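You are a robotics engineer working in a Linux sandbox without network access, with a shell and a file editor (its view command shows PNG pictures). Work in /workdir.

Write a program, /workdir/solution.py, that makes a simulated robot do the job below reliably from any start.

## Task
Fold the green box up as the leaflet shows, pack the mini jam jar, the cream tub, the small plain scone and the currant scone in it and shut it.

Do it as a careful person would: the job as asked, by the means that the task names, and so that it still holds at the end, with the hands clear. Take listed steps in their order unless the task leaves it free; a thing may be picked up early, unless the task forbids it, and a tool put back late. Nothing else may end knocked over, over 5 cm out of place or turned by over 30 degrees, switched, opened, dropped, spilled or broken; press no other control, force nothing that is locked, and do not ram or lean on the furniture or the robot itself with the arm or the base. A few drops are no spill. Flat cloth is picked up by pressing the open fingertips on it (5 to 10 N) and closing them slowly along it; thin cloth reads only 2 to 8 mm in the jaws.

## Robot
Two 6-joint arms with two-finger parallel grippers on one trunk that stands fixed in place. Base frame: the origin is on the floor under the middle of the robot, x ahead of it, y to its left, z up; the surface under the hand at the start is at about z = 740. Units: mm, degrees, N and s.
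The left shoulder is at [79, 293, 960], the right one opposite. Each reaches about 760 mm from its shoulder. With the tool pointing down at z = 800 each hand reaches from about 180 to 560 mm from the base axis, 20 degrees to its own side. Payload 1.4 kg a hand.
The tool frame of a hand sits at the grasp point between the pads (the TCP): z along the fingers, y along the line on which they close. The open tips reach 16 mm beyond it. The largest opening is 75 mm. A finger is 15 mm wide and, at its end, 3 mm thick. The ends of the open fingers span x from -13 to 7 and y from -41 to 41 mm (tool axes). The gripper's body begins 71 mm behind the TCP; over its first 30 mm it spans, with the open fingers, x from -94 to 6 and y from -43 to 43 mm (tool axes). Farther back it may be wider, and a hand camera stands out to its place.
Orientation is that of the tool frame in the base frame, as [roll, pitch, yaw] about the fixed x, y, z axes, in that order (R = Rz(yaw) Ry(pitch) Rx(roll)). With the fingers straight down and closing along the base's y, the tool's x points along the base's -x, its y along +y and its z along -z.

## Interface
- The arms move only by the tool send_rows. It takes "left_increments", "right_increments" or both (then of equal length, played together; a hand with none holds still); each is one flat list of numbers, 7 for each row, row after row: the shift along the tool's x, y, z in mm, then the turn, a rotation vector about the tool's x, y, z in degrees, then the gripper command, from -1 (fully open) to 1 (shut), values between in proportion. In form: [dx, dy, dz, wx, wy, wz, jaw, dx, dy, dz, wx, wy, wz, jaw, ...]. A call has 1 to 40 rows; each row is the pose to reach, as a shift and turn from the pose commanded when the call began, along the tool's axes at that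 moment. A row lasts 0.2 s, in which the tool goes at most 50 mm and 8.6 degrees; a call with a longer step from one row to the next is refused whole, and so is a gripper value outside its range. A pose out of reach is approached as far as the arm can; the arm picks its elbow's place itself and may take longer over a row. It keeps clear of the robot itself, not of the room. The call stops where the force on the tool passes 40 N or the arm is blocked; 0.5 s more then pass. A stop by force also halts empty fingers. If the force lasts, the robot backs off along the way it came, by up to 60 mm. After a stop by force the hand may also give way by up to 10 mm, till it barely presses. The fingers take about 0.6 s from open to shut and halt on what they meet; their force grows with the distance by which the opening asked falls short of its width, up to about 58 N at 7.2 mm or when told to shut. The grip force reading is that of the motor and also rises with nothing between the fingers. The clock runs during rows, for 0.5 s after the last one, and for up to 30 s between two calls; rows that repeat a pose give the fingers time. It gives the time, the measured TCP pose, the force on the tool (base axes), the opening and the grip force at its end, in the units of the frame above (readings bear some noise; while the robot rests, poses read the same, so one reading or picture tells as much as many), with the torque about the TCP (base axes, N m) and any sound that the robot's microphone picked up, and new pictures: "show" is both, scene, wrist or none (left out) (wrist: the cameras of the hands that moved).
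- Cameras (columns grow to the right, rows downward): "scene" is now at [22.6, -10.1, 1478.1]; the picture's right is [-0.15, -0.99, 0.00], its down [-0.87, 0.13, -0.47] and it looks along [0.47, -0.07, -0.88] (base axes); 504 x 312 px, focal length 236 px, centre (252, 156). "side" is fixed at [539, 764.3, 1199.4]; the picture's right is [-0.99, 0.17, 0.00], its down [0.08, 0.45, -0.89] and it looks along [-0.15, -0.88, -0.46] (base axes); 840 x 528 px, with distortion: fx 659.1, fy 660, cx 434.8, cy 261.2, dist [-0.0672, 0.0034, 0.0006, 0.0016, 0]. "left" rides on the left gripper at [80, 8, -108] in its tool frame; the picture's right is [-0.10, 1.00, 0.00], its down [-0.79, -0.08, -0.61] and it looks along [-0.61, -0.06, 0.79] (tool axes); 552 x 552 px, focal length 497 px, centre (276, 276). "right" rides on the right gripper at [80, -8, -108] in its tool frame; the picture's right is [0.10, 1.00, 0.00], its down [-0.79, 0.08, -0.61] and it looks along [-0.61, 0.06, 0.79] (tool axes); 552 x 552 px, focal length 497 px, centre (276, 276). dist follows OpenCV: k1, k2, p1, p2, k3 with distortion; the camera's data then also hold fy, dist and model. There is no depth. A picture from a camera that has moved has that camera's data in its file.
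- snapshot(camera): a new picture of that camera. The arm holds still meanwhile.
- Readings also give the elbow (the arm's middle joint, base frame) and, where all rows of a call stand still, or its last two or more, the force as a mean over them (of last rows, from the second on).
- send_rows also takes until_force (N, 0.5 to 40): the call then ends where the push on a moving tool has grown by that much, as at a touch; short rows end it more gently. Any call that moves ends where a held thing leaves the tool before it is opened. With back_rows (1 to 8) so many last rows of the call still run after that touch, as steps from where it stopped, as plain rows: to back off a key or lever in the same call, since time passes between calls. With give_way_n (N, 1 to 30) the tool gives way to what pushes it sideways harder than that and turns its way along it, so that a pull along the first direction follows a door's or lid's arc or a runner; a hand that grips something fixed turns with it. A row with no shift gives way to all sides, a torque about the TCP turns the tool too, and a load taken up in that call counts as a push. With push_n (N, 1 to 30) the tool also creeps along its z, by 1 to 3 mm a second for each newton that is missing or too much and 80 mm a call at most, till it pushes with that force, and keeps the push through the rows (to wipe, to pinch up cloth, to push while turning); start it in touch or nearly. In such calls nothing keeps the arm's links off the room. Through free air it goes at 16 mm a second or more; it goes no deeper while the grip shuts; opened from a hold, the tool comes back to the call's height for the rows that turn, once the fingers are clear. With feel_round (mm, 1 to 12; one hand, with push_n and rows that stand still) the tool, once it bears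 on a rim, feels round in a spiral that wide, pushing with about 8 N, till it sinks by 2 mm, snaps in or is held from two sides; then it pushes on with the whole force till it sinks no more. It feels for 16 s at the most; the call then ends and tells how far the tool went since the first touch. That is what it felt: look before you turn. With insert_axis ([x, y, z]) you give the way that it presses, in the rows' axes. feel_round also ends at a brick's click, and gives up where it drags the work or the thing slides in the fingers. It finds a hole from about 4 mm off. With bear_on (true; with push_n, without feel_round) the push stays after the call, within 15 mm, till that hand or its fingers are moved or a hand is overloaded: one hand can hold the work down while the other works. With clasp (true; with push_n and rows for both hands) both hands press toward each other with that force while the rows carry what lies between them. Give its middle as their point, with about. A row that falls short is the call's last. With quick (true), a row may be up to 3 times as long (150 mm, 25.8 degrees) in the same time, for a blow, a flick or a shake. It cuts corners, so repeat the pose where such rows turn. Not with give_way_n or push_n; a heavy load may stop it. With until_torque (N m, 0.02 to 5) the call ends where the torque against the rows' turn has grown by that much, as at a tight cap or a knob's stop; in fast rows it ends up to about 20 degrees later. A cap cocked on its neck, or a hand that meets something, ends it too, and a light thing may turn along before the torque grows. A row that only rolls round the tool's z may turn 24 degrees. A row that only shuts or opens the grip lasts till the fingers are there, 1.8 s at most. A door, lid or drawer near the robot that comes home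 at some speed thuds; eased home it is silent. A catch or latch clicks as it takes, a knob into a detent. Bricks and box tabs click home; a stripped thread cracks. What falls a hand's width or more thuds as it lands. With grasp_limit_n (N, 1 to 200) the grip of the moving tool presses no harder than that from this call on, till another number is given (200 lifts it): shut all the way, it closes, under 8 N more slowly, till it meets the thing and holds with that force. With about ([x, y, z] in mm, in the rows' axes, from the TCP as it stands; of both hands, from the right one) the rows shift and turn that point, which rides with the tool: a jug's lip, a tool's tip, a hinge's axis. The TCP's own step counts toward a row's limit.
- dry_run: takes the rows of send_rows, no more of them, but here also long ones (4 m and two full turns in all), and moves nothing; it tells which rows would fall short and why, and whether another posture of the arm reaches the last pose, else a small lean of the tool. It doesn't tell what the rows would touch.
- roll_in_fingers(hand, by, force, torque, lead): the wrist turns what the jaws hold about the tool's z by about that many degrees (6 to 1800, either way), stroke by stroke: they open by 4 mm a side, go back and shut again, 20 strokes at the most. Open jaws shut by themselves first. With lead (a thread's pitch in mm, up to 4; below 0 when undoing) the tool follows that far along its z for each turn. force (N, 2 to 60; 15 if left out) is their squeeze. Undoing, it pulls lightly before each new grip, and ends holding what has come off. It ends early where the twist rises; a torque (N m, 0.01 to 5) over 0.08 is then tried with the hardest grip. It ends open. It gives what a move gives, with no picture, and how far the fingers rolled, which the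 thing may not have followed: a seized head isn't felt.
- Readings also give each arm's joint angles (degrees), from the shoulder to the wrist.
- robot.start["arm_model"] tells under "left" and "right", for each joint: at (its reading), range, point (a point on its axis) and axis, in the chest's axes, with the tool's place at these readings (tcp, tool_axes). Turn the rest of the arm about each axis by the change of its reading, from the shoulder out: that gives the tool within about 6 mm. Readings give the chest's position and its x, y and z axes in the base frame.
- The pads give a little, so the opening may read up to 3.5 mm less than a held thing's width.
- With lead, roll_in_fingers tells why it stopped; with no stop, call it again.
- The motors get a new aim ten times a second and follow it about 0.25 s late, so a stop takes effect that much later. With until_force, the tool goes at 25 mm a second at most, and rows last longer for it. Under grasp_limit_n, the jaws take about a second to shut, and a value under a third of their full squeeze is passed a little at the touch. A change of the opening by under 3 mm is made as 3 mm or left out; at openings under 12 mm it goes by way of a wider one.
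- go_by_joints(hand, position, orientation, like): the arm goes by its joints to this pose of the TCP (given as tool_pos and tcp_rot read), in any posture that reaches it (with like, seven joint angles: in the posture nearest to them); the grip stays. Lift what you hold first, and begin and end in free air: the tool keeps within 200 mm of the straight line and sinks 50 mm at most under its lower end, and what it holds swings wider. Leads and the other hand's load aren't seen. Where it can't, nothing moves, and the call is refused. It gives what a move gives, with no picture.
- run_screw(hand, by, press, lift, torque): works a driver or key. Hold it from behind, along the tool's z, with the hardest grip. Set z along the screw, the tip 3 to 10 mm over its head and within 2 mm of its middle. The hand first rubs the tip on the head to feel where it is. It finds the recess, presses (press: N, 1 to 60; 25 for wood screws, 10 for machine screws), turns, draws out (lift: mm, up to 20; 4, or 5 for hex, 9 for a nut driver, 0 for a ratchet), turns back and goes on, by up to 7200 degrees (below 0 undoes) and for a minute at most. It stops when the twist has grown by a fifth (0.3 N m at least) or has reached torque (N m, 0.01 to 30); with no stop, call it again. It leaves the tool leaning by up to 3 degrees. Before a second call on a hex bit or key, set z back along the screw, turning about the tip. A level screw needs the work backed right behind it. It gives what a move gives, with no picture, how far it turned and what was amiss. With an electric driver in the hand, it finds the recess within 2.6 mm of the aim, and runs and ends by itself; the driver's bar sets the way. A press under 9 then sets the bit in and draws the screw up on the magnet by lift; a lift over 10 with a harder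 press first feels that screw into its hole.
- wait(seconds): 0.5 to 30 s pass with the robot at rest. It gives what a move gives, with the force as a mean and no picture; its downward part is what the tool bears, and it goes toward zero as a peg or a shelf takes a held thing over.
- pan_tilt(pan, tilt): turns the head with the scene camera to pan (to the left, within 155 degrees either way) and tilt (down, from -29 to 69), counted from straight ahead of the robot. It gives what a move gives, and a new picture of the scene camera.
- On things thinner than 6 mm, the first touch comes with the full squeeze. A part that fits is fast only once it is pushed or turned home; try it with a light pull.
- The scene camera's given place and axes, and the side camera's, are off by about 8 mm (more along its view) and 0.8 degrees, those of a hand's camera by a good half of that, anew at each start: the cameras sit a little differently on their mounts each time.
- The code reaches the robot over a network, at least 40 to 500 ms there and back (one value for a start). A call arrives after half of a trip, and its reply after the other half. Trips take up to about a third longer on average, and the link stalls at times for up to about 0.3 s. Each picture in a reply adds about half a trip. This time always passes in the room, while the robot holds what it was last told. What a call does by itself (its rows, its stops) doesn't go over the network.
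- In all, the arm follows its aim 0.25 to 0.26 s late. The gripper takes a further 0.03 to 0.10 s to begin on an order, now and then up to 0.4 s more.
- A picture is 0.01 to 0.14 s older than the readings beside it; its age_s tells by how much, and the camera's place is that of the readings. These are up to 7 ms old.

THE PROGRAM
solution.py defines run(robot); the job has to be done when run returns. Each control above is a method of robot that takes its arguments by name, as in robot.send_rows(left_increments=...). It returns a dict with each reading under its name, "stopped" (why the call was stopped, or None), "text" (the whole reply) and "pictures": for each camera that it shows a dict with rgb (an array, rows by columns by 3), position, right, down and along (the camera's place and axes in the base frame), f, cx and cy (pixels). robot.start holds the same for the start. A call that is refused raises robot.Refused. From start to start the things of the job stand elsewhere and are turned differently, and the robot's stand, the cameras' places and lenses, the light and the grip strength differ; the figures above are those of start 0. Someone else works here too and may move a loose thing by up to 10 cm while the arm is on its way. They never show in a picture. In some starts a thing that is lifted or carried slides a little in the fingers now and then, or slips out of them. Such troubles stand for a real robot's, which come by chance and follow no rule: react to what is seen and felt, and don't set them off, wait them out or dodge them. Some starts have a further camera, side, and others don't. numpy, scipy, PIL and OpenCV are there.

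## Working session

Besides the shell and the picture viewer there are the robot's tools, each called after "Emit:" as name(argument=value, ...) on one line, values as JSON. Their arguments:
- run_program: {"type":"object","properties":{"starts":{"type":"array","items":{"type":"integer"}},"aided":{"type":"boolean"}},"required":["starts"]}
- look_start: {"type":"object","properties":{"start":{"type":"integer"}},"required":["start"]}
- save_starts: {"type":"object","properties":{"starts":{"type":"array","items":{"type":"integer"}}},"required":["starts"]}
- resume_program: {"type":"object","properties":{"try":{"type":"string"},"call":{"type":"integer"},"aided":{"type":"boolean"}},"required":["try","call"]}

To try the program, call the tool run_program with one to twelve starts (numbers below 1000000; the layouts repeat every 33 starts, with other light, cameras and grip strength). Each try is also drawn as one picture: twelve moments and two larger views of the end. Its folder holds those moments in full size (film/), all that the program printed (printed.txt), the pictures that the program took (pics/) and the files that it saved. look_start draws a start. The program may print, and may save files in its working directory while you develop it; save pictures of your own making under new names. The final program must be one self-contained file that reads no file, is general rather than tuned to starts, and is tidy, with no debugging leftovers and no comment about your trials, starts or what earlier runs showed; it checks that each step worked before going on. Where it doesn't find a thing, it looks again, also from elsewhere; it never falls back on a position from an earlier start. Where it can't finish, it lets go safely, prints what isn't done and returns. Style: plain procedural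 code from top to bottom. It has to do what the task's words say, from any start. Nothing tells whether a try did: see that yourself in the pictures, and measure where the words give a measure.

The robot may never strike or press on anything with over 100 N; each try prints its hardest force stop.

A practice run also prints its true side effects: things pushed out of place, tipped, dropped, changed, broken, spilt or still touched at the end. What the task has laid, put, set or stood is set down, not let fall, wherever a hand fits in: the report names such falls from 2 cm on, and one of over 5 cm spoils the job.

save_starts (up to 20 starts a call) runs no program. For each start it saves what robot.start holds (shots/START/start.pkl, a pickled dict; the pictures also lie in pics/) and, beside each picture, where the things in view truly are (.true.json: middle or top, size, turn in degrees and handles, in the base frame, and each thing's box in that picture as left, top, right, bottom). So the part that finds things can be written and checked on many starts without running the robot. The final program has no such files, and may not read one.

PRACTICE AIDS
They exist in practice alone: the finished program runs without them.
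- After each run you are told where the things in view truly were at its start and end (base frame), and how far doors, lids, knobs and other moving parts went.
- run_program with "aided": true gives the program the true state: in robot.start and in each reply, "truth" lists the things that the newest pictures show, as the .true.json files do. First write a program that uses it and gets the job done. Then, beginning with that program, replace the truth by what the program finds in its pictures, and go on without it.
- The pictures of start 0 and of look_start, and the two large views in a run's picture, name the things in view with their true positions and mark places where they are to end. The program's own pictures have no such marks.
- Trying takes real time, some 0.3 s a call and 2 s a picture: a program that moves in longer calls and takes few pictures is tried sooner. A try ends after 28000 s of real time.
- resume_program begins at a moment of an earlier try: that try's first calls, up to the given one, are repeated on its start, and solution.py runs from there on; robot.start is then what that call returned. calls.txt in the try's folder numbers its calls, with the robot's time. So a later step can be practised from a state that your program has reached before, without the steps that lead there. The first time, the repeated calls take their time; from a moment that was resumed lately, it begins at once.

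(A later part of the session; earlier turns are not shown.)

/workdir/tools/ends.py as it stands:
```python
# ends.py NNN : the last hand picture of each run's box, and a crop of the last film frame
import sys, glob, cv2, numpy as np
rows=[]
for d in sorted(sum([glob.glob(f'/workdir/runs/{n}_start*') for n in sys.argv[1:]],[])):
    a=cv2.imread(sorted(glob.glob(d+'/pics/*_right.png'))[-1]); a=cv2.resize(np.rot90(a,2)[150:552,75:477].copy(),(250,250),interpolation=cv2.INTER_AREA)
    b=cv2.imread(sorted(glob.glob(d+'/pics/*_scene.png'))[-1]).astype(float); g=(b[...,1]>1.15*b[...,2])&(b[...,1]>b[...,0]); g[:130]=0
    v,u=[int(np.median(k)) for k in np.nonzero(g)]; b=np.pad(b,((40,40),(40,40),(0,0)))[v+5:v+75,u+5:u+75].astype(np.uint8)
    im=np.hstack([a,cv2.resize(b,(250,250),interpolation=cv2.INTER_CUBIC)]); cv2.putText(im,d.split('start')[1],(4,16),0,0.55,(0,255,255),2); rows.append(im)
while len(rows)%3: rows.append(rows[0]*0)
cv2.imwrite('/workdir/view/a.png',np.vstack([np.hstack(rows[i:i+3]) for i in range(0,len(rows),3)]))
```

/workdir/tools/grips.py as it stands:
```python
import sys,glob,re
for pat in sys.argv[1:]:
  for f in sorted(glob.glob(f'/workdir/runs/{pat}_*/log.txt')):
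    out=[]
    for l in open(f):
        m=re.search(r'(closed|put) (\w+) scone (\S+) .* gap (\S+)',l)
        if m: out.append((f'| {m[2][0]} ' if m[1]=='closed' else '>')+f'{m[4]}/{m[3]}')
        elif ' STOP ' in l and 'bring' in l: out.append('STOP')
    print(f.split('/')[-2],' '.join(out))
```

```bash
cd /workdir && rm -f view/a.png && python3 tools/ends.py 152
```

```text
(no output)
```

View /workdir/view/a.png

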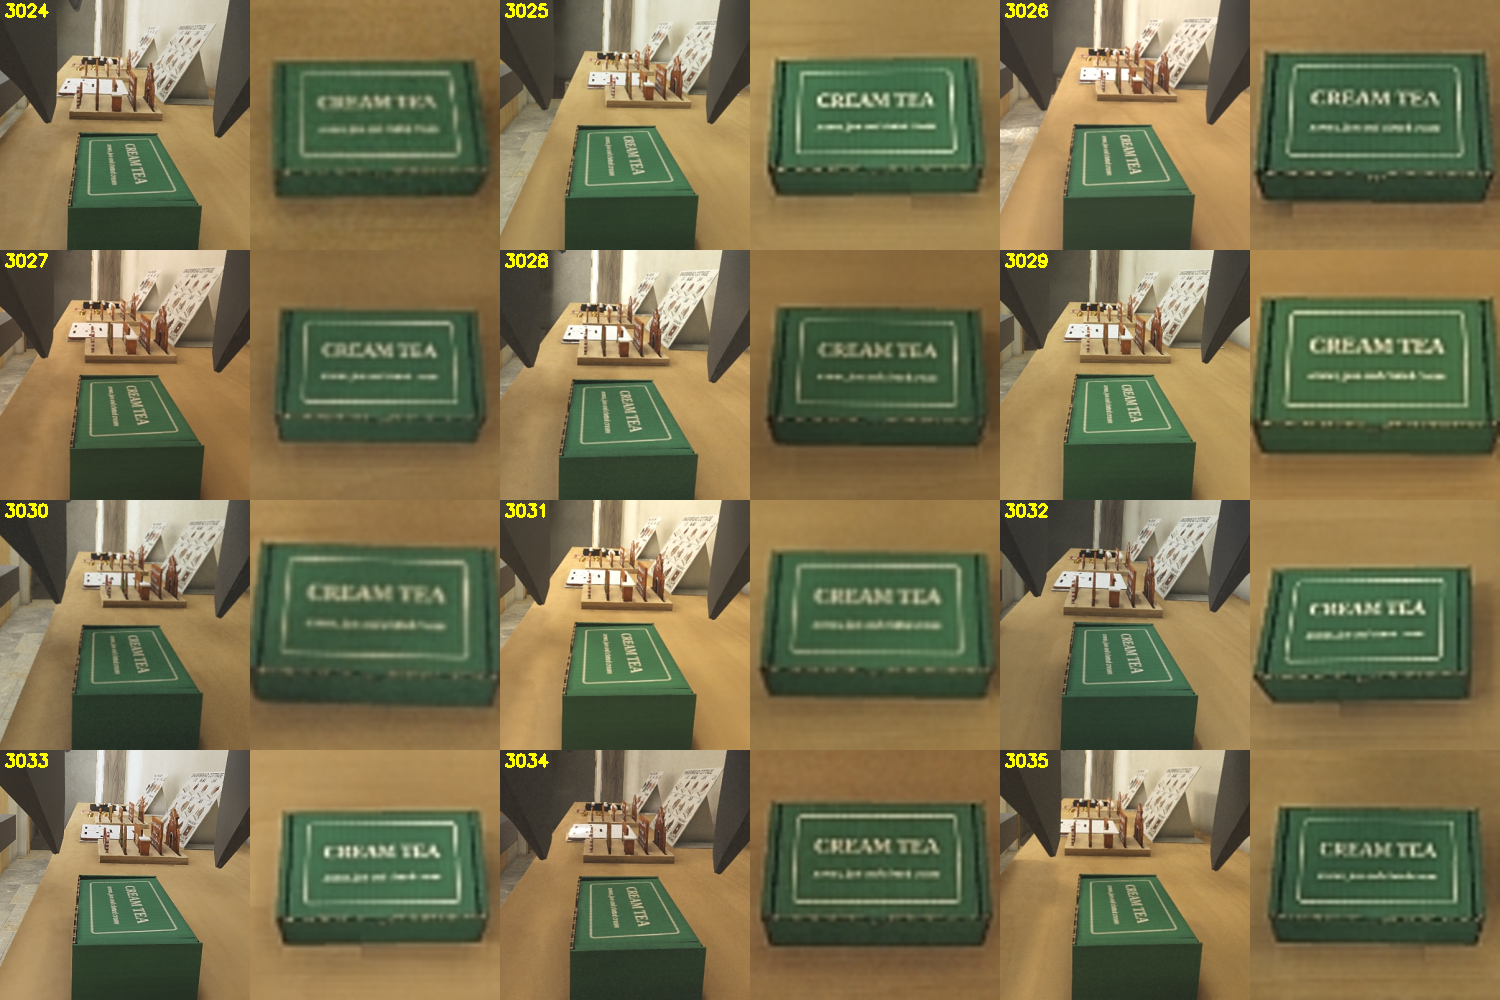

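```bash
cd /workdir && head -3 runs/152_start3027/calls.txt | cut -c1-300; for s in 3027 3034; do echo == $s; grep -n 'grasp_limit_n' runs/152_start$s/calls.txt | cut -c1-220 | head -60; done; sed -n '/^def set_jaws/,/^def /p' solution.py; sed -n '/^def call/,/^def /p' solution.py
```

```text
1 1.6 s go_by_joints
2 3.1 s go_by_joints
3 4.3 s pan_tilt
== 3027
== 3034
def set_jaws(hand, gap, **options):
    move(hand, *[changed(here(hand), gap=gap)] * 6, **options)


def holds(hand):
def call(name, **arguments):
    reply = getattr(S.robot, name)(**arguments)
    S.heard += reply.get("heard") or ""
    if "left_tool_pos" in reply:
        S.reply = reply
    return reply


def jump(hand, p):
```

```bash
cd /workdir && for s in 3027 3034; do echo == $s; awk '$1>=300 && $1<=420' runs/152_start$s/calls.txt | awk '{d=$2-p; p=$2; printf "%s:%s(%.1f)%s ", $1, substr($4,1,4), d, (NF>4? $5 $6 $7:"")}'; echo; done; python3 tools/grips.py 138 139 151 
```

```text
== 3027
300:send(601.8) 301:send(0.7) 302:send(4.1) 303:send(3.6) 304:send(0.8) 305:send(4.0) 306:send(3.6) 307:snap(0.1) 308:snap(0.1) 309:send(3.7) 310:snap(0.1) 311:snap(0.2) 312:send(4.4) 313:snap(0.0) 314:send(3.2) 315:snap(0.1) 316:send(1.4) 317:send(3.4) 318:send(1.2) 319:send(3.7) 320:snap(0.0) 321:send(5.8) 322:send(1.8) 323:send(1.0) 324:send(1.2) 325:send(1.8) 326:send(1.4) 327:send(5.6) 328:send(2.2) 329:snap(0.1) 330:snap(0.3) 331:send(4.4) 332:wait(1.7) 333:snap(0.1) 334:send(2.7) 335:snap(0.1) 336:send(1.5) 337:send(3.4) 338:send(1.2) 339:send(3.6) 340:snap(0.1) 341:send(4.6) 342:send(1.8) 343:send(1.2) 344:send(1.2) 345:send(2.0) 346:send(1.8) 347:send(4.8) 348:send(2.2) 349:snap(0.1) 350:snap(0.3) 351:send(4.7) 352:snap(0.1) 353:send(2.5) 354:wait(1.8) 355:snap(0.1) 356:send(1.5) 357:send(3.6) 358:send(1.2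) 359:send(4.4) 360:snap(0.1) 361:send(5.8) 362:send(1.6) 363:send(1.0) 364:send(1.2) 365:send(2.0) 366:send(1.4) 367:send(5.6) 368:send(2.6) 369:snap(0.1) 370:snap(0.2) 371:send(3.9) 372:wait(1.8) 373:snap(0.1) 374:send(2.5) 375:wait(1.8) 376:snap(0.1) 377:send(1.4) 378:send(3.5) 379:send(1.2) 380:wait(1.1) 381:send(1.2) 382:send(4.5) 383:wait(1.0) 384:send(1.2) 385:send(1.4) 386:snap(0.1) 387:send(4.5) 388:send(1.6) 389:send(1.2) 390:send(1.2) 391:send(2.0) 392:send(1.9) 393:send(4.7) 394:send(2.7) 395:send(1.2) 396:go_b(0.8) 397:snap(0.1) 398:send(4.4) 399:send(2.2) 400:send(2.2) 401:send(1.0) 402:send(4.0) 403:send(1.8) 404:send(4.6) 405:send(3.9) 406:send(1.8) 407:snap(0.1) 408:snap(0.1) 409:send(2.2) 410:send(1.8) 411:send(2.2) 412:send(1.0) 413:send(3.0) 414:send(1.8) 415:send(1.8) 416:send(4.7) 417:send(3.8) 418:send(1.8) 419:go_b(0.8) 420:snap(0.1) 
== 3034
300:send(628.3) 301:send(1.2) 302:send(1.7) 303:send(1.9) 304:send(1.1) 305:send(1.7) 306:send(1.0) 307:send(3.9) 308:send(3.9) 309:snap(0.2) 310:snap(0.2) 311:send(5.4) 312:send(1.5) 313:send(1.6) 314:send(2.4) 315:send(1.3) 316:send(1.5) 317:send(1.2) 318:send(1.1) 319:send(1.3) 320:send(2.0) 321:send(1.8) 322:send(1.2) 323:send(2.2) 324:send(1.0) 325:send(0.9) 326:send(4.1) 327:send(3.7) 328:send(0.8) 329:send(4.1) 330:send(3.7) 331:snap(0.1) 332:snap(0.3) 333:send(3.7) 334:snap(0.2) 335:snap(0.3) 336:send(4.4) 337:snap(0.1) 338:send(3.2) 339:snap(0.2) 340:send(1.6) 341:send(3.4) 342:send(1.4) 343:send(3.7) 344:snap(0.2) 345:send(5.8) 346:send(1.9) 347:send(1.1) 348:send(1.3) 349:send(2.1) 350:send(1.4) 351:send(5.7) 352:send(2.3) 353:snap(0.2) 354:snap(0.3) 355:send(4.3) 356:wait(2.0) 357:snap(0.1) 358:send(2.8) 359:snap(0.2) 360:send(1.6) 361:send(4.0) 362:send(1.3) 363:send(4.5) 364:snap(0.3) 365:send(4.7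) 366:send(1.8) 367:send(1.3) 368:send(1.3) 369:send(1.9) 370:send(1.9) 371:send(4.8) 372:send(2.3) 373:snap(0.2) 374:snap(0.4) 375:send(4.2) 376:wait(1.9) 377:snap(0.1) 378:send(2.2) 379:wait(1.9) 380:snap(0.2) 381:send(1.5) 382:send(3.9) 383:send(1.3) 384:send(4.5) 385:snap(0.2) 386:send(5.8) 387:send(1.7) 388:send(1.1) 389:send(1.3) 390:send(2.1) 391:send(1.5) 392:send(5.7) 393:send(2.2) 394:snap(0.2) 395:snap(0.4) 396:send(4.1) 397:snap(0.2) 398:send(2.6) 399:wait(1.9) 400:snap(0.1) 401:send(1.6) 402:send(3.7) 403:send(1.3) 404:send(4.5) 405:snap(0.2) 406:send(4.7) 407:wait(1.1) 408:send(1.7) 409:send(1.3) 410:wait(1.1) 411:send(1.3) 412:wait(1.2) 413:send(1.2) 414:send(1.5) 415:send(2.1) 416:send(1.8) 417:send(4.9) 418:send(2.3) 419:send(1.3) 420:go_b(0.9) 
138_start2227 | f 41.9/3.2 >41.9/3.3 | s 41.9/2.9 >41.9/3.5 | f 41.9/2.8 >41.9/2.7
138_start2228 | f 42.2/3.1 >42.2/3.2 | s 42.2/3.4 >42.2/3.1 | f 43.3/2.1 >42.9/2.1 | s 42.9/2.4 >42.9/2.6
138_start2229 | f 42.2/3.3 >42.2/2.8 | s 41.8/3.1 >41.8/2.3 | f 43.7/2.1 STOP >40.3/5.5
138_start2232 | f 41.0/3.8 >41.0/4.2 | s 42.1/2.6 >42.1/3.1 | s 42.1/2.9 >42.1/2.5 | f 40.2/5.2 >40.2/5.9
138_start2240 | f 42.1/3.6 >42.1/3.1 | s 42.0/2.6 >42.0/2.8 | s 43.6/1.8 >43.6/1.5 STOP STOP | f 43.5/2.0 >43.5/2.5 | s 41.1/4.5 >41.1/4.2
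138_start3018 | s 41.6/2.9 >41.6/3.1 | f 42.4/2.0 >42.4/2.5 | s 41.6/3.0 >41.6/2.4 | f 40.8/3.5 >40.8/3.0
138_start673 | f 42.1/3.0 >42.1/2.5 | s 41.9/3.0 >41.9/2.7 | s 41.4/2.9 >41.4/3.0 | f 42.1/2.8 >42.1/2.5
138_start999 | f 42.0/3.1 >42.0/3.1 | s 43.3/2.9 >43.3/2.5 | f 42.2/2.8 >42.0/3.0 | s 41.6/3.1 >41.6/3.2
139_start2233 | f 43.5/2.0 >43.5/1.9 | s 41.7/2.6 >41.7/3.0 | f 42.6/2.6 >42.6/2.2
139_start2234 | s 41.8/2.6 >41.8/2.5 | s 41.8/3.1 >41.8/3.6 | f 42.4/2.3 >41.8/12.7 | f 43.0/2.2 >43.0/1.4 | s 43.2/2.1 >43.2/2.2
139_start2235 | f 42.3/3.2 >42.3/3.5 | s 43.2/2.2 >43.2/2.3 | f 42.0/2.7 >42.0/2.8
139_start2236 | f 41.9/3.0 >41.9/2.8 | s 41.1/3.6 >41.1/3.9 | s 43.0/2.4 STOP >31.8/0.1 | s 42.2/2.5 >42.2/2.5 | f 42.9/2.0 >42.9/1.7
139_start2237 | s 41.9/2.6 >41.9/3.2 | f 42.6/2.9 >42.6/2.9 | f 41.9/2.8 >41.9/2.8 | s 43.5/1.8 >43.5/2.1
139_start2238 | f 43.7/2.1 >43.7/2.3 | s 40.0/5.1 >40.0/4.7
139_start2239 | f 42.2/3.3 >41.9/3.3 | f 42.2/2.6 >41.9/2.4 | s 41.9/3.1 >41.9/2.8
139_start2241 | f 42.1/2.8 >42.1/2.8 | f 41.5/3.5 STOP >41.5/3.3 | s 41.4/1.5 >41.4/1.9
151_start2242 | f 41.7/3.1 >41.7/2.7 | s 41.5/3.1 >41.5/3.1 | f 40.6/3.8 >40.6/4.0 | s 42.2/2.3 >42.2/2.7
151_start2243 | s 41.3/3.9 >41.3/3.6 | f 41.9/2.1 >41.9/1.2 | s 43.4/2.5 >43.4/1.8 | f 41.6/0.6 >37.7/3.7
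151_start2244 | f 40.8/3.8 >40.8/3.6 | s 41.5/3.6 >41.5/2.4 | s 41.8/3.3 >41.8/2.5 | f 42.2/3.2 >42.2/3.1
151_start2245 | f 40.9/3.9 >40.9/3.7 STOP STOP STOP | s 43.3/2.4 >43.0/2.1 | f 41.2/3.9 >41.2/4.0 | f 43.7/1.7 >43.7/1.8
151_start2246 | f 44.4/1.6 >42.4/2.7 | s 41.9/2.7 >41.9/2.7 | f 43.4/2.3 >43.4/1.1
151_start2247 | s 41.8/2.3 >41.8/2.9 | f 42.2/2.7 >42.2/3.1
151_start2248 | s 42.0/3.3 >42.0/3.2 | s 42.0/3.6 >42.0/2.5 | f 42.5/2.9 >42.5/2.7
151_start2249 | f 41.6/1.0 >37.0/4.3 | f 41.9/1.0 STOP >37.3/4.5 | s 42.2/3.1 >42.2/2.7
```

```bash
cd /workdir && sed -n '/^def set_down/,/^def /p' src/f_carry.py; sed -n '/^def pack_one/,/^def shut/p' src/h_shut.py | head -120; sed -n '/^def move/,/^def travel/p' src/c_move.py | head -120
```

```text
def set_down(hand, name, p):
    """Lower the held thing till it all but stands, so that it is not pressed on the ground, and open
    the jaws. Returns whether it came along."""
    bring(hand, changed(p, 12 * Z), step=12)
    arrived = bring(hand, changed(p, 2 * Z), step=4)
    state(hand, f"put {name} {S.reply[hand + '_grasp_force']}")  #DEV
    set_jaws(hand, 2 * KINDS[THINGS[name]][0] + 10, grasp_limit_n=200)
    S.held = None
    move(hand, eased(hand, changed(here(hand), z=max(here(hand)[2], 60))), step=20)
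    return arrived


def put_back():
def move_both(paths, step=30, spin=6, again=True, **options):
    """Play a path for each named hand. If a bump stops the robot, go on once more, slowly.
    Returns whether the paths were played to their ends; if not, S.to_go has the rest of them."""
    plans = {hand: plan_rows(hand, poses, step, spin) for hand, poses in paths.items()}
    total, to_go = max(map(len, plans.values())), {}
    for first in range(0, total, 40):
        arguments = {}
        for hand, rows in plans.items():
            arm, numbers = S.arm[hand], []
            place, axes = arm.command
            for k in range(first, min(first + 40, total)):
                arm.command, arm.goal, arm.joints, arm.way, _ = rows[min(k, len(rows) - 1)]
                numbers += [*(arm.command[0] - place) @ axes, *turn_vector(axes.T @ arm.command[1]),
                            np.clip(1 - arm.goal[6] / 37.5, -1, 1)]
            arguments[hand + "_increments"] = [float(n) for n in numbers]
        reply = call("send_rows", **arguments, **options)
        early = re.search(r"(stopped in|as far as the arm can:) row (\d+)", reply["text"])
        if early or reply["stopped"]:
            log("STOP", where(), reply["stopped"], [l for l in reply["text"].split("\n") if "short" in l])  #DEV
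            for hand, rows in plans.items():
                arm, row = S.arm[hand], rows[min(first + int(early[2]) if early else total, len(rows)) - 1]
                arm.command, arm.goal, arm.joints, arm.way, number = row
                arm.unsure, to_go[hand] = True, paths[hand][number:]
            if reply["stopped"]:
                recover(plans)
            S.to_go = to_go
            return bool(reply["stopped"]) and again and move_both(to_go, step / 2, spin, False, **options)
    note_move(plans)  #DEV
    return True


def recover(moving):
    """A stop makes both arms forget what they were told. A hand that held still takes up its push again."""
    goals = {hand: here(hand) for hand in HANDS}
    for hand in HANDS:
        take_stock(hand)
        S.arm[hand].unsure = True
    for hand, p in goals.items():
        if hand not in moving and p[8:11].any():
            move(hand, p, step=8, again=False)


def move(hand, *poses, **options):
    return move_both({hand: poses}, **options)


def give(hand):
    """The matrix of how many mm the point of the hand yields for each newton."""
    points, axes = chain(hand, S.arm[hand].joints)[2:4]
    levers = np.cross(axes, here(hand)[:3] - points)
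    return levers.T @ (levers / STIFFNESS[:, None])


def steer(hand, poses, most=4):
    """Go through poses against a load, adding to their push what it takes to get there.
    Returns False where something holds the hand back."""
    extra = np.zeros(3)
    for p in poses:
        for _ in range(3):
            move(hand, changed(p, push=p[8:11] + extra), step=8)
            lag = p[:3] - tip(hand)
            state(hand, (p[8:11].round(1), extra.round(1))); peek("", hand)  #DEV
            extra = np.clip(extra + 0.6 * np.linalg.solve(give(hand) + np.eye(3), lag), -most, most)
            if np.linalg.norm(lag) < 4.5:
                break
        if np.linalg.norm(lag) > 21:
            return False
    return True


def sweep(hand, pose_at, angle, end, force, most, rise=0.05, stride=13):
    """Push a panel round from one angle to another. The arm is soft, so it is told both the place
    and the push, which grows by the rise for each degree and by what the hand still lags.
    Returns the angle reached and the last push."""
    for _ in range(int((end - angle) / stride) + 6):
        goal = min(angle + stride, end)
        p, way = pose_at(goal), (pose_at(goal + 0.5) - pose_at(goal - 0.5))[:3]
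        pace = np.linalg.norm(way)
        way, force = way / pace, min(force + rise * (goal - angle), most)
        if not move(hand, changed(p, push=p[8:11] + way * force), step=14):
            break
        lag = (p[:3] - tip(hand)) @ way
        log("sweep", round(goal), "lag", round(lag, 1), "force", round(force, 1), to_box(tip(hand)))  #DEV
        angle = goal - lag / pace
        if angle > end - 3 or (goal, force) == (end, most):
            break
        force = np.clip(force + 0.7 * lag / (way @ give(hand) @ way), 0, most)
    return angle, force


def take_stock(hand):
    """Take the pose that the arm reads for the one it was last told."""
    arm = S.arm[hand]
    place, axes = true_pose(hand)
    arm.goal = pose_of(place + axes @ tip_offset(arm.goal), axes, *arm.goal[6:8])
    arm.command, arm.joints = read_pose(hand), read_joints(hand)


def here(hand):
    return S.arm[hand].goal.copy()


def set_up(robot):
    S.robot, S.reply = robot, robot.start
    S.calls = 0  #DEV
    S.x = np.zeros(SIZE)
    S.cov = np.diag(np.r_[ARM_SPREAD, ARM_SPREAD, [8] * 3, [0.8] * 3, np.zeros(SIZE - 70)] ** 2)
    S.arm = {hand: make_arm(hand) for hand in HANDS}
    S.things, S.empty, S.packed, S.held, S.heard, S.table_end = {}, [], [], None, "", np.inf
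    for hand, arm in S.arm.items():
        arm.goal = pose(0, 0, 0, gap=75)
        take_stock(hand)
        place, axes = read_pose(hand)
        eye, view = given_camera(S.reply["pictures"][hand])
        arm.mount = ((eye - place) @ axes, axes.T @ view)
```

```bash
cd /workdir && ls -d runs/1[01][0-9]_* | sed 's/runs\///' | tr '\n' ' '; echo; ls -t exp | head -12; for d in runs/11[0-4]_*; do echo == $d; head -c 1500 $d/printed.txt; done 2>/dev/null | head -120
```

```text
100_start339 100_start353 100_start378 100_start425 100_start77 100_start999 101_start417 101_start425 101_start430 101_start440 101_start450 101_start458 102_start660 102_start661 102_start662 102_start663 102_start664 102_start665 102_start666 102_start667 102_start668 102_start669 102_start670 102_start671 103_start664 104_start664 105_start664 106_start664 107_start672 107_start673 107_start674 107_start675 107_start676 107_start677 107_start678 107_start679 107_start680 107_start681 107_start682 107_start683 108_start683 109_start683 110_start683 111_start683 112_start683 113_start683 114_start683 115_start684 115_start685 115_start686 115_start687 115_start688 115_start689 115_start690 115_start691 115_start692 115_start711 115_start716 115_start722 116_start683 117_start2113 117_start2120 117_start2129 117_start664 117_start683 117_start689 118_start689 119_start689 119_start722 119_start755 119_start788 
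e30.py
e29.py
e28.py
e27.py
e26.py
e25.py
e24.py
e23.py
e22.py
e21.py
e20.py
e10.py
== runs/110_start683
== runs/111_start683
== runs/112_start683
== runs/113_start683
Traceback (most recent call last):
  File "solution.py", line 2406, in run
    got = pick(name, ['left'], (22, 44)[k // 4 % 2:][:1]) or pick(name, ['left'], (47,))
          ~~~~^^^^^^^^^^^^^^^^^^^^^^^^^^^^^^^^^^^^^^^^^^^
  File "solution.py", line 1229, in pick
    raise Failed(f"the {name} could not be picked up")
<run_path>.Failed: the first scone could not be picked up
== runs/114_start683
```

```bash
cd /workdir && for d in runs/14[0-9]_* runs/150_*; do echo == $d; head -c 1300 $d/printed.txt; done 2>/dev/null | cut -c1-220 | head -150
```

```text
== runs/140_start2241
clock: 769.2
left_tool_pos: [575.9, 349.5, 772.3]
left_tcp_rot: [-175.6, 28.4, -83.1]
left_force: [0.8, 0.7, 2.2]
left_moment: [-0.07, 0.07, -0.04]
left_finger_gap: 74.5
left_grasp_force: 0.0
left_joint angles: [-0.9, 65.4, 0.0, 51.3, 61.5, 118.6, 94.4]
left_elbow: [320.1, 304.1, 1069.8]
right_tool_pos: [280.8, -428.5, 1038.4]
right_tcp_rot: [-177.9, 32.5, 179.5]
right_force: [0.2, 0.9, -0.1]
right_moment: [0.02, 0.01, -0.01]
right_finger_gap: 72.5
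right_grasp_force: 0.1
right_joint angles: [-35.9, -20.5, 0.0, 110.5, 61.4, 73.7, -30.6]
right_elbow: [1.0, -258.0, 1207.1]
left joints allow a turn about the tool's z of: [40.0, -20.0]
chest position: [0.1, -0.2, 960.0]
chest axes: [[1.0, 0.0, 0.0], [0.0, 1.0, 0.0], [0.0, 0.0, 1.0]]
head pan, tilt: [0.0, 58.0]
770.3 74.5 0.0 [0.2, 0.2, 1.3]
== runs/141_start2241
clock: 774.4
left_tool_pos: [573.5, 349.8, 767.7]
left_tcp_rot: [-176.4, 28.5, -83.4]
left_force: [0.5, 0.6, 0.4]
left_mean force: [-1.99, 0.35, 0.79]
left_moment: [0.02, 0.02, 0.02]
left_finger_gap: 41.5
left_grasp_force: 1.5
left_joint angles: [-0.9, 66.0, 0.0, 51.2, 61.7, 118.6, 94.5]
left_elbow: [321.1, 303.9, 1066.9]
right_tool_pos: [280.6, -428.5, 1038.7]
right_tcp_rot: [-177.9, 32.5, 179.5]
right_force: [0.5, 0.3, -0.2]
right_mean force: [0.1, 0.09, -0.01]
right_moment: [0.02, -0.01, 0.0]
right_finger_gap: 72.5
right_grasp_force: 0.0
right_joint angles: [-35.9, -20.5, 0.0, 110.5, 61.4, 73.7, -30.6]
right_elbow: [1.0, -257.9, 1207.2]
left joints allow a turn about the tool's z of: [30.0, -20.0]
chest position: [0.1, -0.2, 960.0]
chest axes: [[1.0, 0.0, 0.0], [0.0, 1.0, 0.0], [0.0, 0.0, 1.0]]
head pan, tilt: [0.0, 58.0]
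stopped in row 6 (left hand): the held thing left the tool; the
775.5 41.4 1.4 [0.2, -1.1, -0.2]
== runs/142_start2241
771.8:44.5/3.4 773.0:42.8/14.1 774.1:41.4/1.6 775.3:41.4/1.2 776.4:41.4/1.1 777.5:41.4/1.8 778.8:75.0/0.0
782.0:39.0/3.1STOP 783.1:41.5/1.9 784.2:41.5/1.7 785.4:41.5/1.4 786.5:41.5/1.5 787.6:41.5/1.7 788.9:75.0/0.1
791.5:42.6/1.9 792.6:41.9/0.6 793.8:41.2/0.5 794.9:41.2/0.9 796.0:41.2/1.4 797.2:41.2/1.0 798.4:75.0/0.1
801.1:42.4/1.8 802.2:42.1/1.2 803.4:41.9/0.0 804.5:41.5/1.6 805.6:41.2/0.7 806.8:41.2/0.7 808.2:75.0/0.0
810.9:42.4/1.6 812.0:42.1/0.2 813.1:41.4/0.6 814.3:41.4/1.0 815.4:41.4/0.6 816.5:41.4/0.6 817.8:75.0/0.1
820.4:42.4/0.8 821.5:41.9/0.1 822.7:41.4/1.2 823.8:41.4/1.1 824.9:41.4/1.3 826.1:41.4/0.8 827.3:75.0/0.1
830.6:38.9/4.0STOP 831.8:41.4/1.9 832.9:41.2/0.9 834.0:41.2/1.3 835.1:41.2/1.6 836.3:41.2/1.4 837.5:75.0/0.0
840.1:42.3/1.5 841.3:42.0/0.9 842.4:41.7/0.0 843.5:41.9/1.0 844.6:41.9/0.9 845.8:41.9/0.3 847.0:74.8/0.0
850.1:40.9/0.8STOP 851.2:41.1/0.9 852.4:41.1/0.9 853.5:41.1/1.1 854.6:41.1/1.2 855.8:41.1/0.7 857.0:75.0/0.0
859.8:42.1/0.9 861.0:42.1/1.1 862.1:41.2/0.7 863.2:41.2/1.2 864.4:41.2/0.8 865.5:41.2/1.0 866.8:75.0/0.0
869.4:42.1/1.0 870.5:42.1/1.3 871.7:41.2/1.0 872.8:41.2/0.4 874.0:41.2/1.0 875.1:41.2/1.1 876.5:75.0/0.0
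879.2:42.3/1.7 880.3:42.0/1.3 881.4:41.2/0.4 882.5:41.2/0.7 883.7:41.2/0.5 884.8:41.2/1.4 886.0:75.0/0.1
== runs/143_start2241
769.2: 74.5/0.0 [575.9, 349.5, 772.3] [-175.6, 28.4, -83.1] [0.8, 0.7, 2.2] 
771.3: 74.5/0.1 [575.7, 349.3, 772.3] [-175.6, 28.4, -83.2] [0.3, 1.0, 2.1] 
772.8: 53.5/0.1 [574.0, 349.1, 768.8] [-176.2, 28.4, -83.4] [-5.6, -0.1, 0.4] 
774.2: 44.1/6.5 [574.0, 349.1, 768.8] [-176.2, 28.5, -83.4] [-5.9, 0.9, -0.2] 
775.4: 43.2/2.1 [574.0, 349.1, 768.8] [-176.2, 28.5, -83.4] [-5.1, 1.4, 1.7] 
776.5: 43.2/2.4 [574.0, 349.1, 768.8] [-176.2, 28.5, -83.4] [-4.7, 0.9, 1.3] 
777.6: 43.2/2.8 [574.1, 349.1, 768.8] [-176.2, 28.5, -83.4] [-5.0, 0.8, 2.1] 
778.8: 43.2/2.4 [574.1, 349.1, 768.8] [-176.2, 28.5, -83.4] [-4.3, 0.8, 1.1] 
== runs/144_start2241
['stopped', 'text', 'every row is in reach', 'pictures'] every row is in reach
Traceback (most recent call last):
  File "solution.py", line 2485, in run
    out.append(rd(robot.snapshot(camera="scene")))
               ~~^^^^^^^^^^^^^^^^^^^^^^^^^^^^^^^^
  File "solution.py", line 2479, in rd
    def rd(r): return f"{r['clock'] % 100:.2f}:{r['left_finger_gap']}/{r['left_grasp_force']}" + ("STOP" if r["stopped"] else "")
                         ~^^^^^^^^^
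KeyError: 'clock'
== runs/145_start2241
50 [-353.6  562.6] [1.6 1.9] 45.1/1.8 45.1/1.5 44.1/15.7 41.2/0.1
60 [-350.3  564.8] [1.3 2.2] 42.1/0.7 41.1/10.9 41.2/1.2 41.2/1.3
70 [-350.8  568.1] [0.9 2.3] 42.4/2.6 41.7/18.0 41.9/1.1 41.7/1.3
80 [-348.2  570.2] [-0.4 -2.5] 41.1/7.5 41.9/9.6 40.9/9.4 41.2/1.6
110 [-349.6  571.3] [ 0.9 -2.3] 42.4/6.3 41.9/2.4 41.9/2.8 41.9/3.1
103 [-350.7  580.3] [ 0.6 -2.4] 41.1/0.0STOP 41.2/1.0 41.2/1.5 41.2/1.0
90 [-356.5  599.8] [-0.  -2.5] 41.9/0.3STOP 41.9/0.7 41.9/0.5 41.9/0.2
96 [-352.3  592.6] [ 0.3 -2.5] 41.1/1.0STOP 41.1/1.3 41.1/1.1 41.1/1.1
96 [-359.  601.] [ 0.3 -2.5] 68.8/0.2STOP 68.8/0.1 68.8/0.0 68.8/0.0
96 [-360.6  604. ] [-0.3  2.5] 41.1/0.1STOP 41.1/0.3 41.1/1.2 41.1/0.7
85 [-360.2  622.4] [0.2 2.5] 43.9/2.9 43.9/2.9 43.9/2.1 43.9/1.8
75 [-362.6  606.6] [0.6 2.4] 41.2/1.3 41.2/0.8 41.2/0.6 41.2/0.5
65 [-362.6  605.1] [1.1 2.3] 41.9/0.8 41.9/0.5 41.9/0.8 41.9/0.7
55 [-361.7  602.8] [1.4 2. ] 41.5/1.6 41.5/2.1 41.5/1.6 41.5/0.9
100 [-360.3  605.1] [-0.4  2.5] 40.4/1.2 40.5/1.5 40.5/2.1 40.5/2.1
106 [-359.3  593.3] [-0.7  2.4] 41.9/1.5 41.7/0.9 41.7/1.0 41.7/1.0
== runs/146_start2241
picked 41.9/3.0
3 0 [-260.8  451.3] [ 0.2 -1.1 -1.3] [-0.3 -1.7 -2.1] 43.9/4.2 43.4/2.1 43.4/1.9 43.4/2.3
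-5 3.5 [-259.6  451.2] [-0.3 -0.4 -0.5] [-0.6 -0.8 -1.2] 44.2/9.3 41.9/3.0 41.9/2.5 41.9/2.8
-9 -3.5 [-255.8  451.6] [ 0.3 -0.4  1.7] [ 0.5 -1.5 -0.1] 44.1/5.8 43.4/1.7 43.4/2.5 43.4/2.2
-10 0 [-257.6  451.8] [-0.7 -0.5 -0.4] [-0.7 -0.8 -1.1] 44.9/11.0 42.1/2.8 42.1/2.9 42.1/2.9
6 3.5 [-258.7  451.6] [ 0.5 -0.  -0.6] [ 0.2 -1.6 -1.5] 45.8/2.4 42.1/3.8 42.1/3.2 42.1/3.3
8 -3.5 [-255.6  452.4] [-1.1 -0.7  0.7] [-1.8 -1.7 -1.7] 45.6/2.1 42.0/2.6 42.1/3.5 42.1/3.1
82 0 [-263.1  449. ] [ 0.1 -0.5  0.6] [-0.5 -1.1 -1.3] 42.3/5.0 41.9/3.2 41.9/3.0 41.9/3.0
85 3.5 [-263.9  446.8] [ 0.1 -0.5 -0.5] [-0.9 -0.8 -2. ] 43.8/7.3 41.7/2.9 41.7/3.0 41.7/2.8
81 -3.5 [-263.4  449.2] [-0.3 -0.3  0.6] [-0.5 -1.  -0.5] 43.6/3.9 43.2/2.4 43.2/2.3 43.2/1.9
89 0 [-264.5  444. ] [0.5 0.6 0.8] [ 0.6 -1.7 -2.3] 44.1/11.0 42.1/3.5 42.1/3.4 42.1/3.1
86 3.5 [-265.2  442.3] [0.6 0.4 0.1] [-0.  -0.9 -2.2] 43.0/9.2 41.9/2.6 41.9/2.1 41.9/3.2
70 -3.5 [-265.3  445.2] [ 0.3 -1.   0.8] [-0.  -2.1 -1.5] 43.6/3.7 43.4/2.3 43.4/1.9 43.4/2.1
7 0 [-263.9  442. ] [0.5 0.7 0.3] [ 0.8 -0.6 -1.8] 43.6/11.1 42.1/2.8 42.1/2.7 42.1/3.4
-9 3.5 [-261.1  441.6] [-0.  -0.2  1.8] [ 0.3 -1.2  0.4] 43.9/11.1 41.9/2.4 41.9/3.1 41.9/== runs/147_start2241
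same 42.8/2.4STOP 42.8/2.2
picked 43.4/1.7
42.0/3.1*>42.0/3.0 42.8/2.4>42.8/3.1 43.4/2.3>43.4/2.4 42.1/2.8*>42.1/2.8 41.9/3.2*>41.9/3.0 41.1/0.8>32.4/0.2*****LOST 41.9/2.5*>41.9/2.8 41.1/3.5*>41.1/3.9 41.9/2.8*>41.9/2.3 41.5/1.5*>33.1/0.1***LOST 41.7/2.8*>41.7/3.
== runs/148_start2241
#368 spotted {'second scone': array([-354.,  564.])} []
#376 closed second scone 14.5 l tip [-344.1  175.6    9.8] err [ 0.5 -1.2 -2.2] F [ 0.7 -1.5  0.9] gap 41.9 
#377 STOP grip/bring stopped in row 1 (left hand): the held thing left the tool; the commanded pose is now the measured one []
#378 carry 40 0 233 1.0
#382 FOUL [-22.8 368.9  52.9]
#383 carry 40 0 233 1.0
#384 STOP carry/bring stopped in row 11 (left hand): the held thing left the tool; the commanded pose is now the measured one []
#388 put second scone 1.1 l tip [-346.   174.7   12.4] err [-1.4 -2.3 -1.6] F [ 0.  -1.2  1.3] gap 41.7 
#394 filled 0.07142857142857142
#395 spotted {'second scone': array([-356.,  563.])} []
#403 STOP grip/set_jaws stopped in row 4 (left hand): the held thing left the tool; the commanded pose is now the measured one []
#404 closed second scone 2.2 l tip [-346.1  177.    12.7] err [0.3 0.3 0.7] F [-0.4 -6.4  0.2] gap 40.2 
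#405 carry 40 0 234 1.0
#411 put second scone 1.7 l tip [-16.2 -22.7  15.1] err [-0.2 -2.3 -1.9] F [ 0.6 -0.4  1.4] gap 40.2 
#418 filled 1.0

== runs/149_start2241
[-351.9  563.5] [ 0.3 -0.7  1. ] [ 0.4 -1.9 -1.6] [ 0.5 -2.  -2.3] 2.6 43.2/2.1  43.2/2.3
[-352.5  564.5] [ 1.1 -0.2  0.8] [ 1.1 -2.7 -2.6] [0.8 0.1 0.9] 4.3 41.7/3.6 * 41.7/3.4
[-352.5  573.5] [1.6 0.5 1.1] [ 2.  -1.2 -2.9] [ 1.9 -1.7 -3.1] 2.7 43.4/1.8  43.4/2.7
[-352.2  572.1] [0.7 1.  2.9] [0.8 0.8 2.9] [1.  4.4 7.6] 3.8 41.9/3.0 * 41.9/2.6
[-351.7  581.8] [ 1.4 -1.4 -4.4] [ 1.5  0.  -7.5] [ 2.  -0.9 -7.2] 2.7 41.9/2.9  41.9/3.3
[-351.2  577.3] [ 0.2 -2.6 -3.8] [ 1.2 -2.3 -4.7] [ 1.2 -2.7 -5.9] 2.9 41.9/2.6  41.9/2.6
[-351.1  573.9] [1.1 1.5 1.3] [ 1.2 -0.2 -1.3] [ 1.2 -2.8 -3.5] 4.2 41.4/1.3 * 41.4/1.3
[-350.4  565.3] [0.4 0.6 1.9] [ 0.2 -1.3 -2.4] [ 0.4 -0.8 -2.1] 4.0 41.5/1.3 * 41.5/1.4
[-350.3  565.6] [0.4 0.5 2.3] [ 0.8 -1.8 -0.9] [0.4 0.9 0.3] 4.2 41.2/1.1 * 41.2/0.9
[-350.7  567.4] [ 0.8 -0.3  2.3] [1.1 0.8 2.6] [0.5 2.2 3.5] 3.7 41.4/1.3 * 41.4/1.4
[-350.8  570.1] [1.1 0.5 1.8] [ 1.1 -1.3 -2.4] [ 0.7 -0.8 -1.6] 4.0 41.5/1.3 * 41.5/1.6
```

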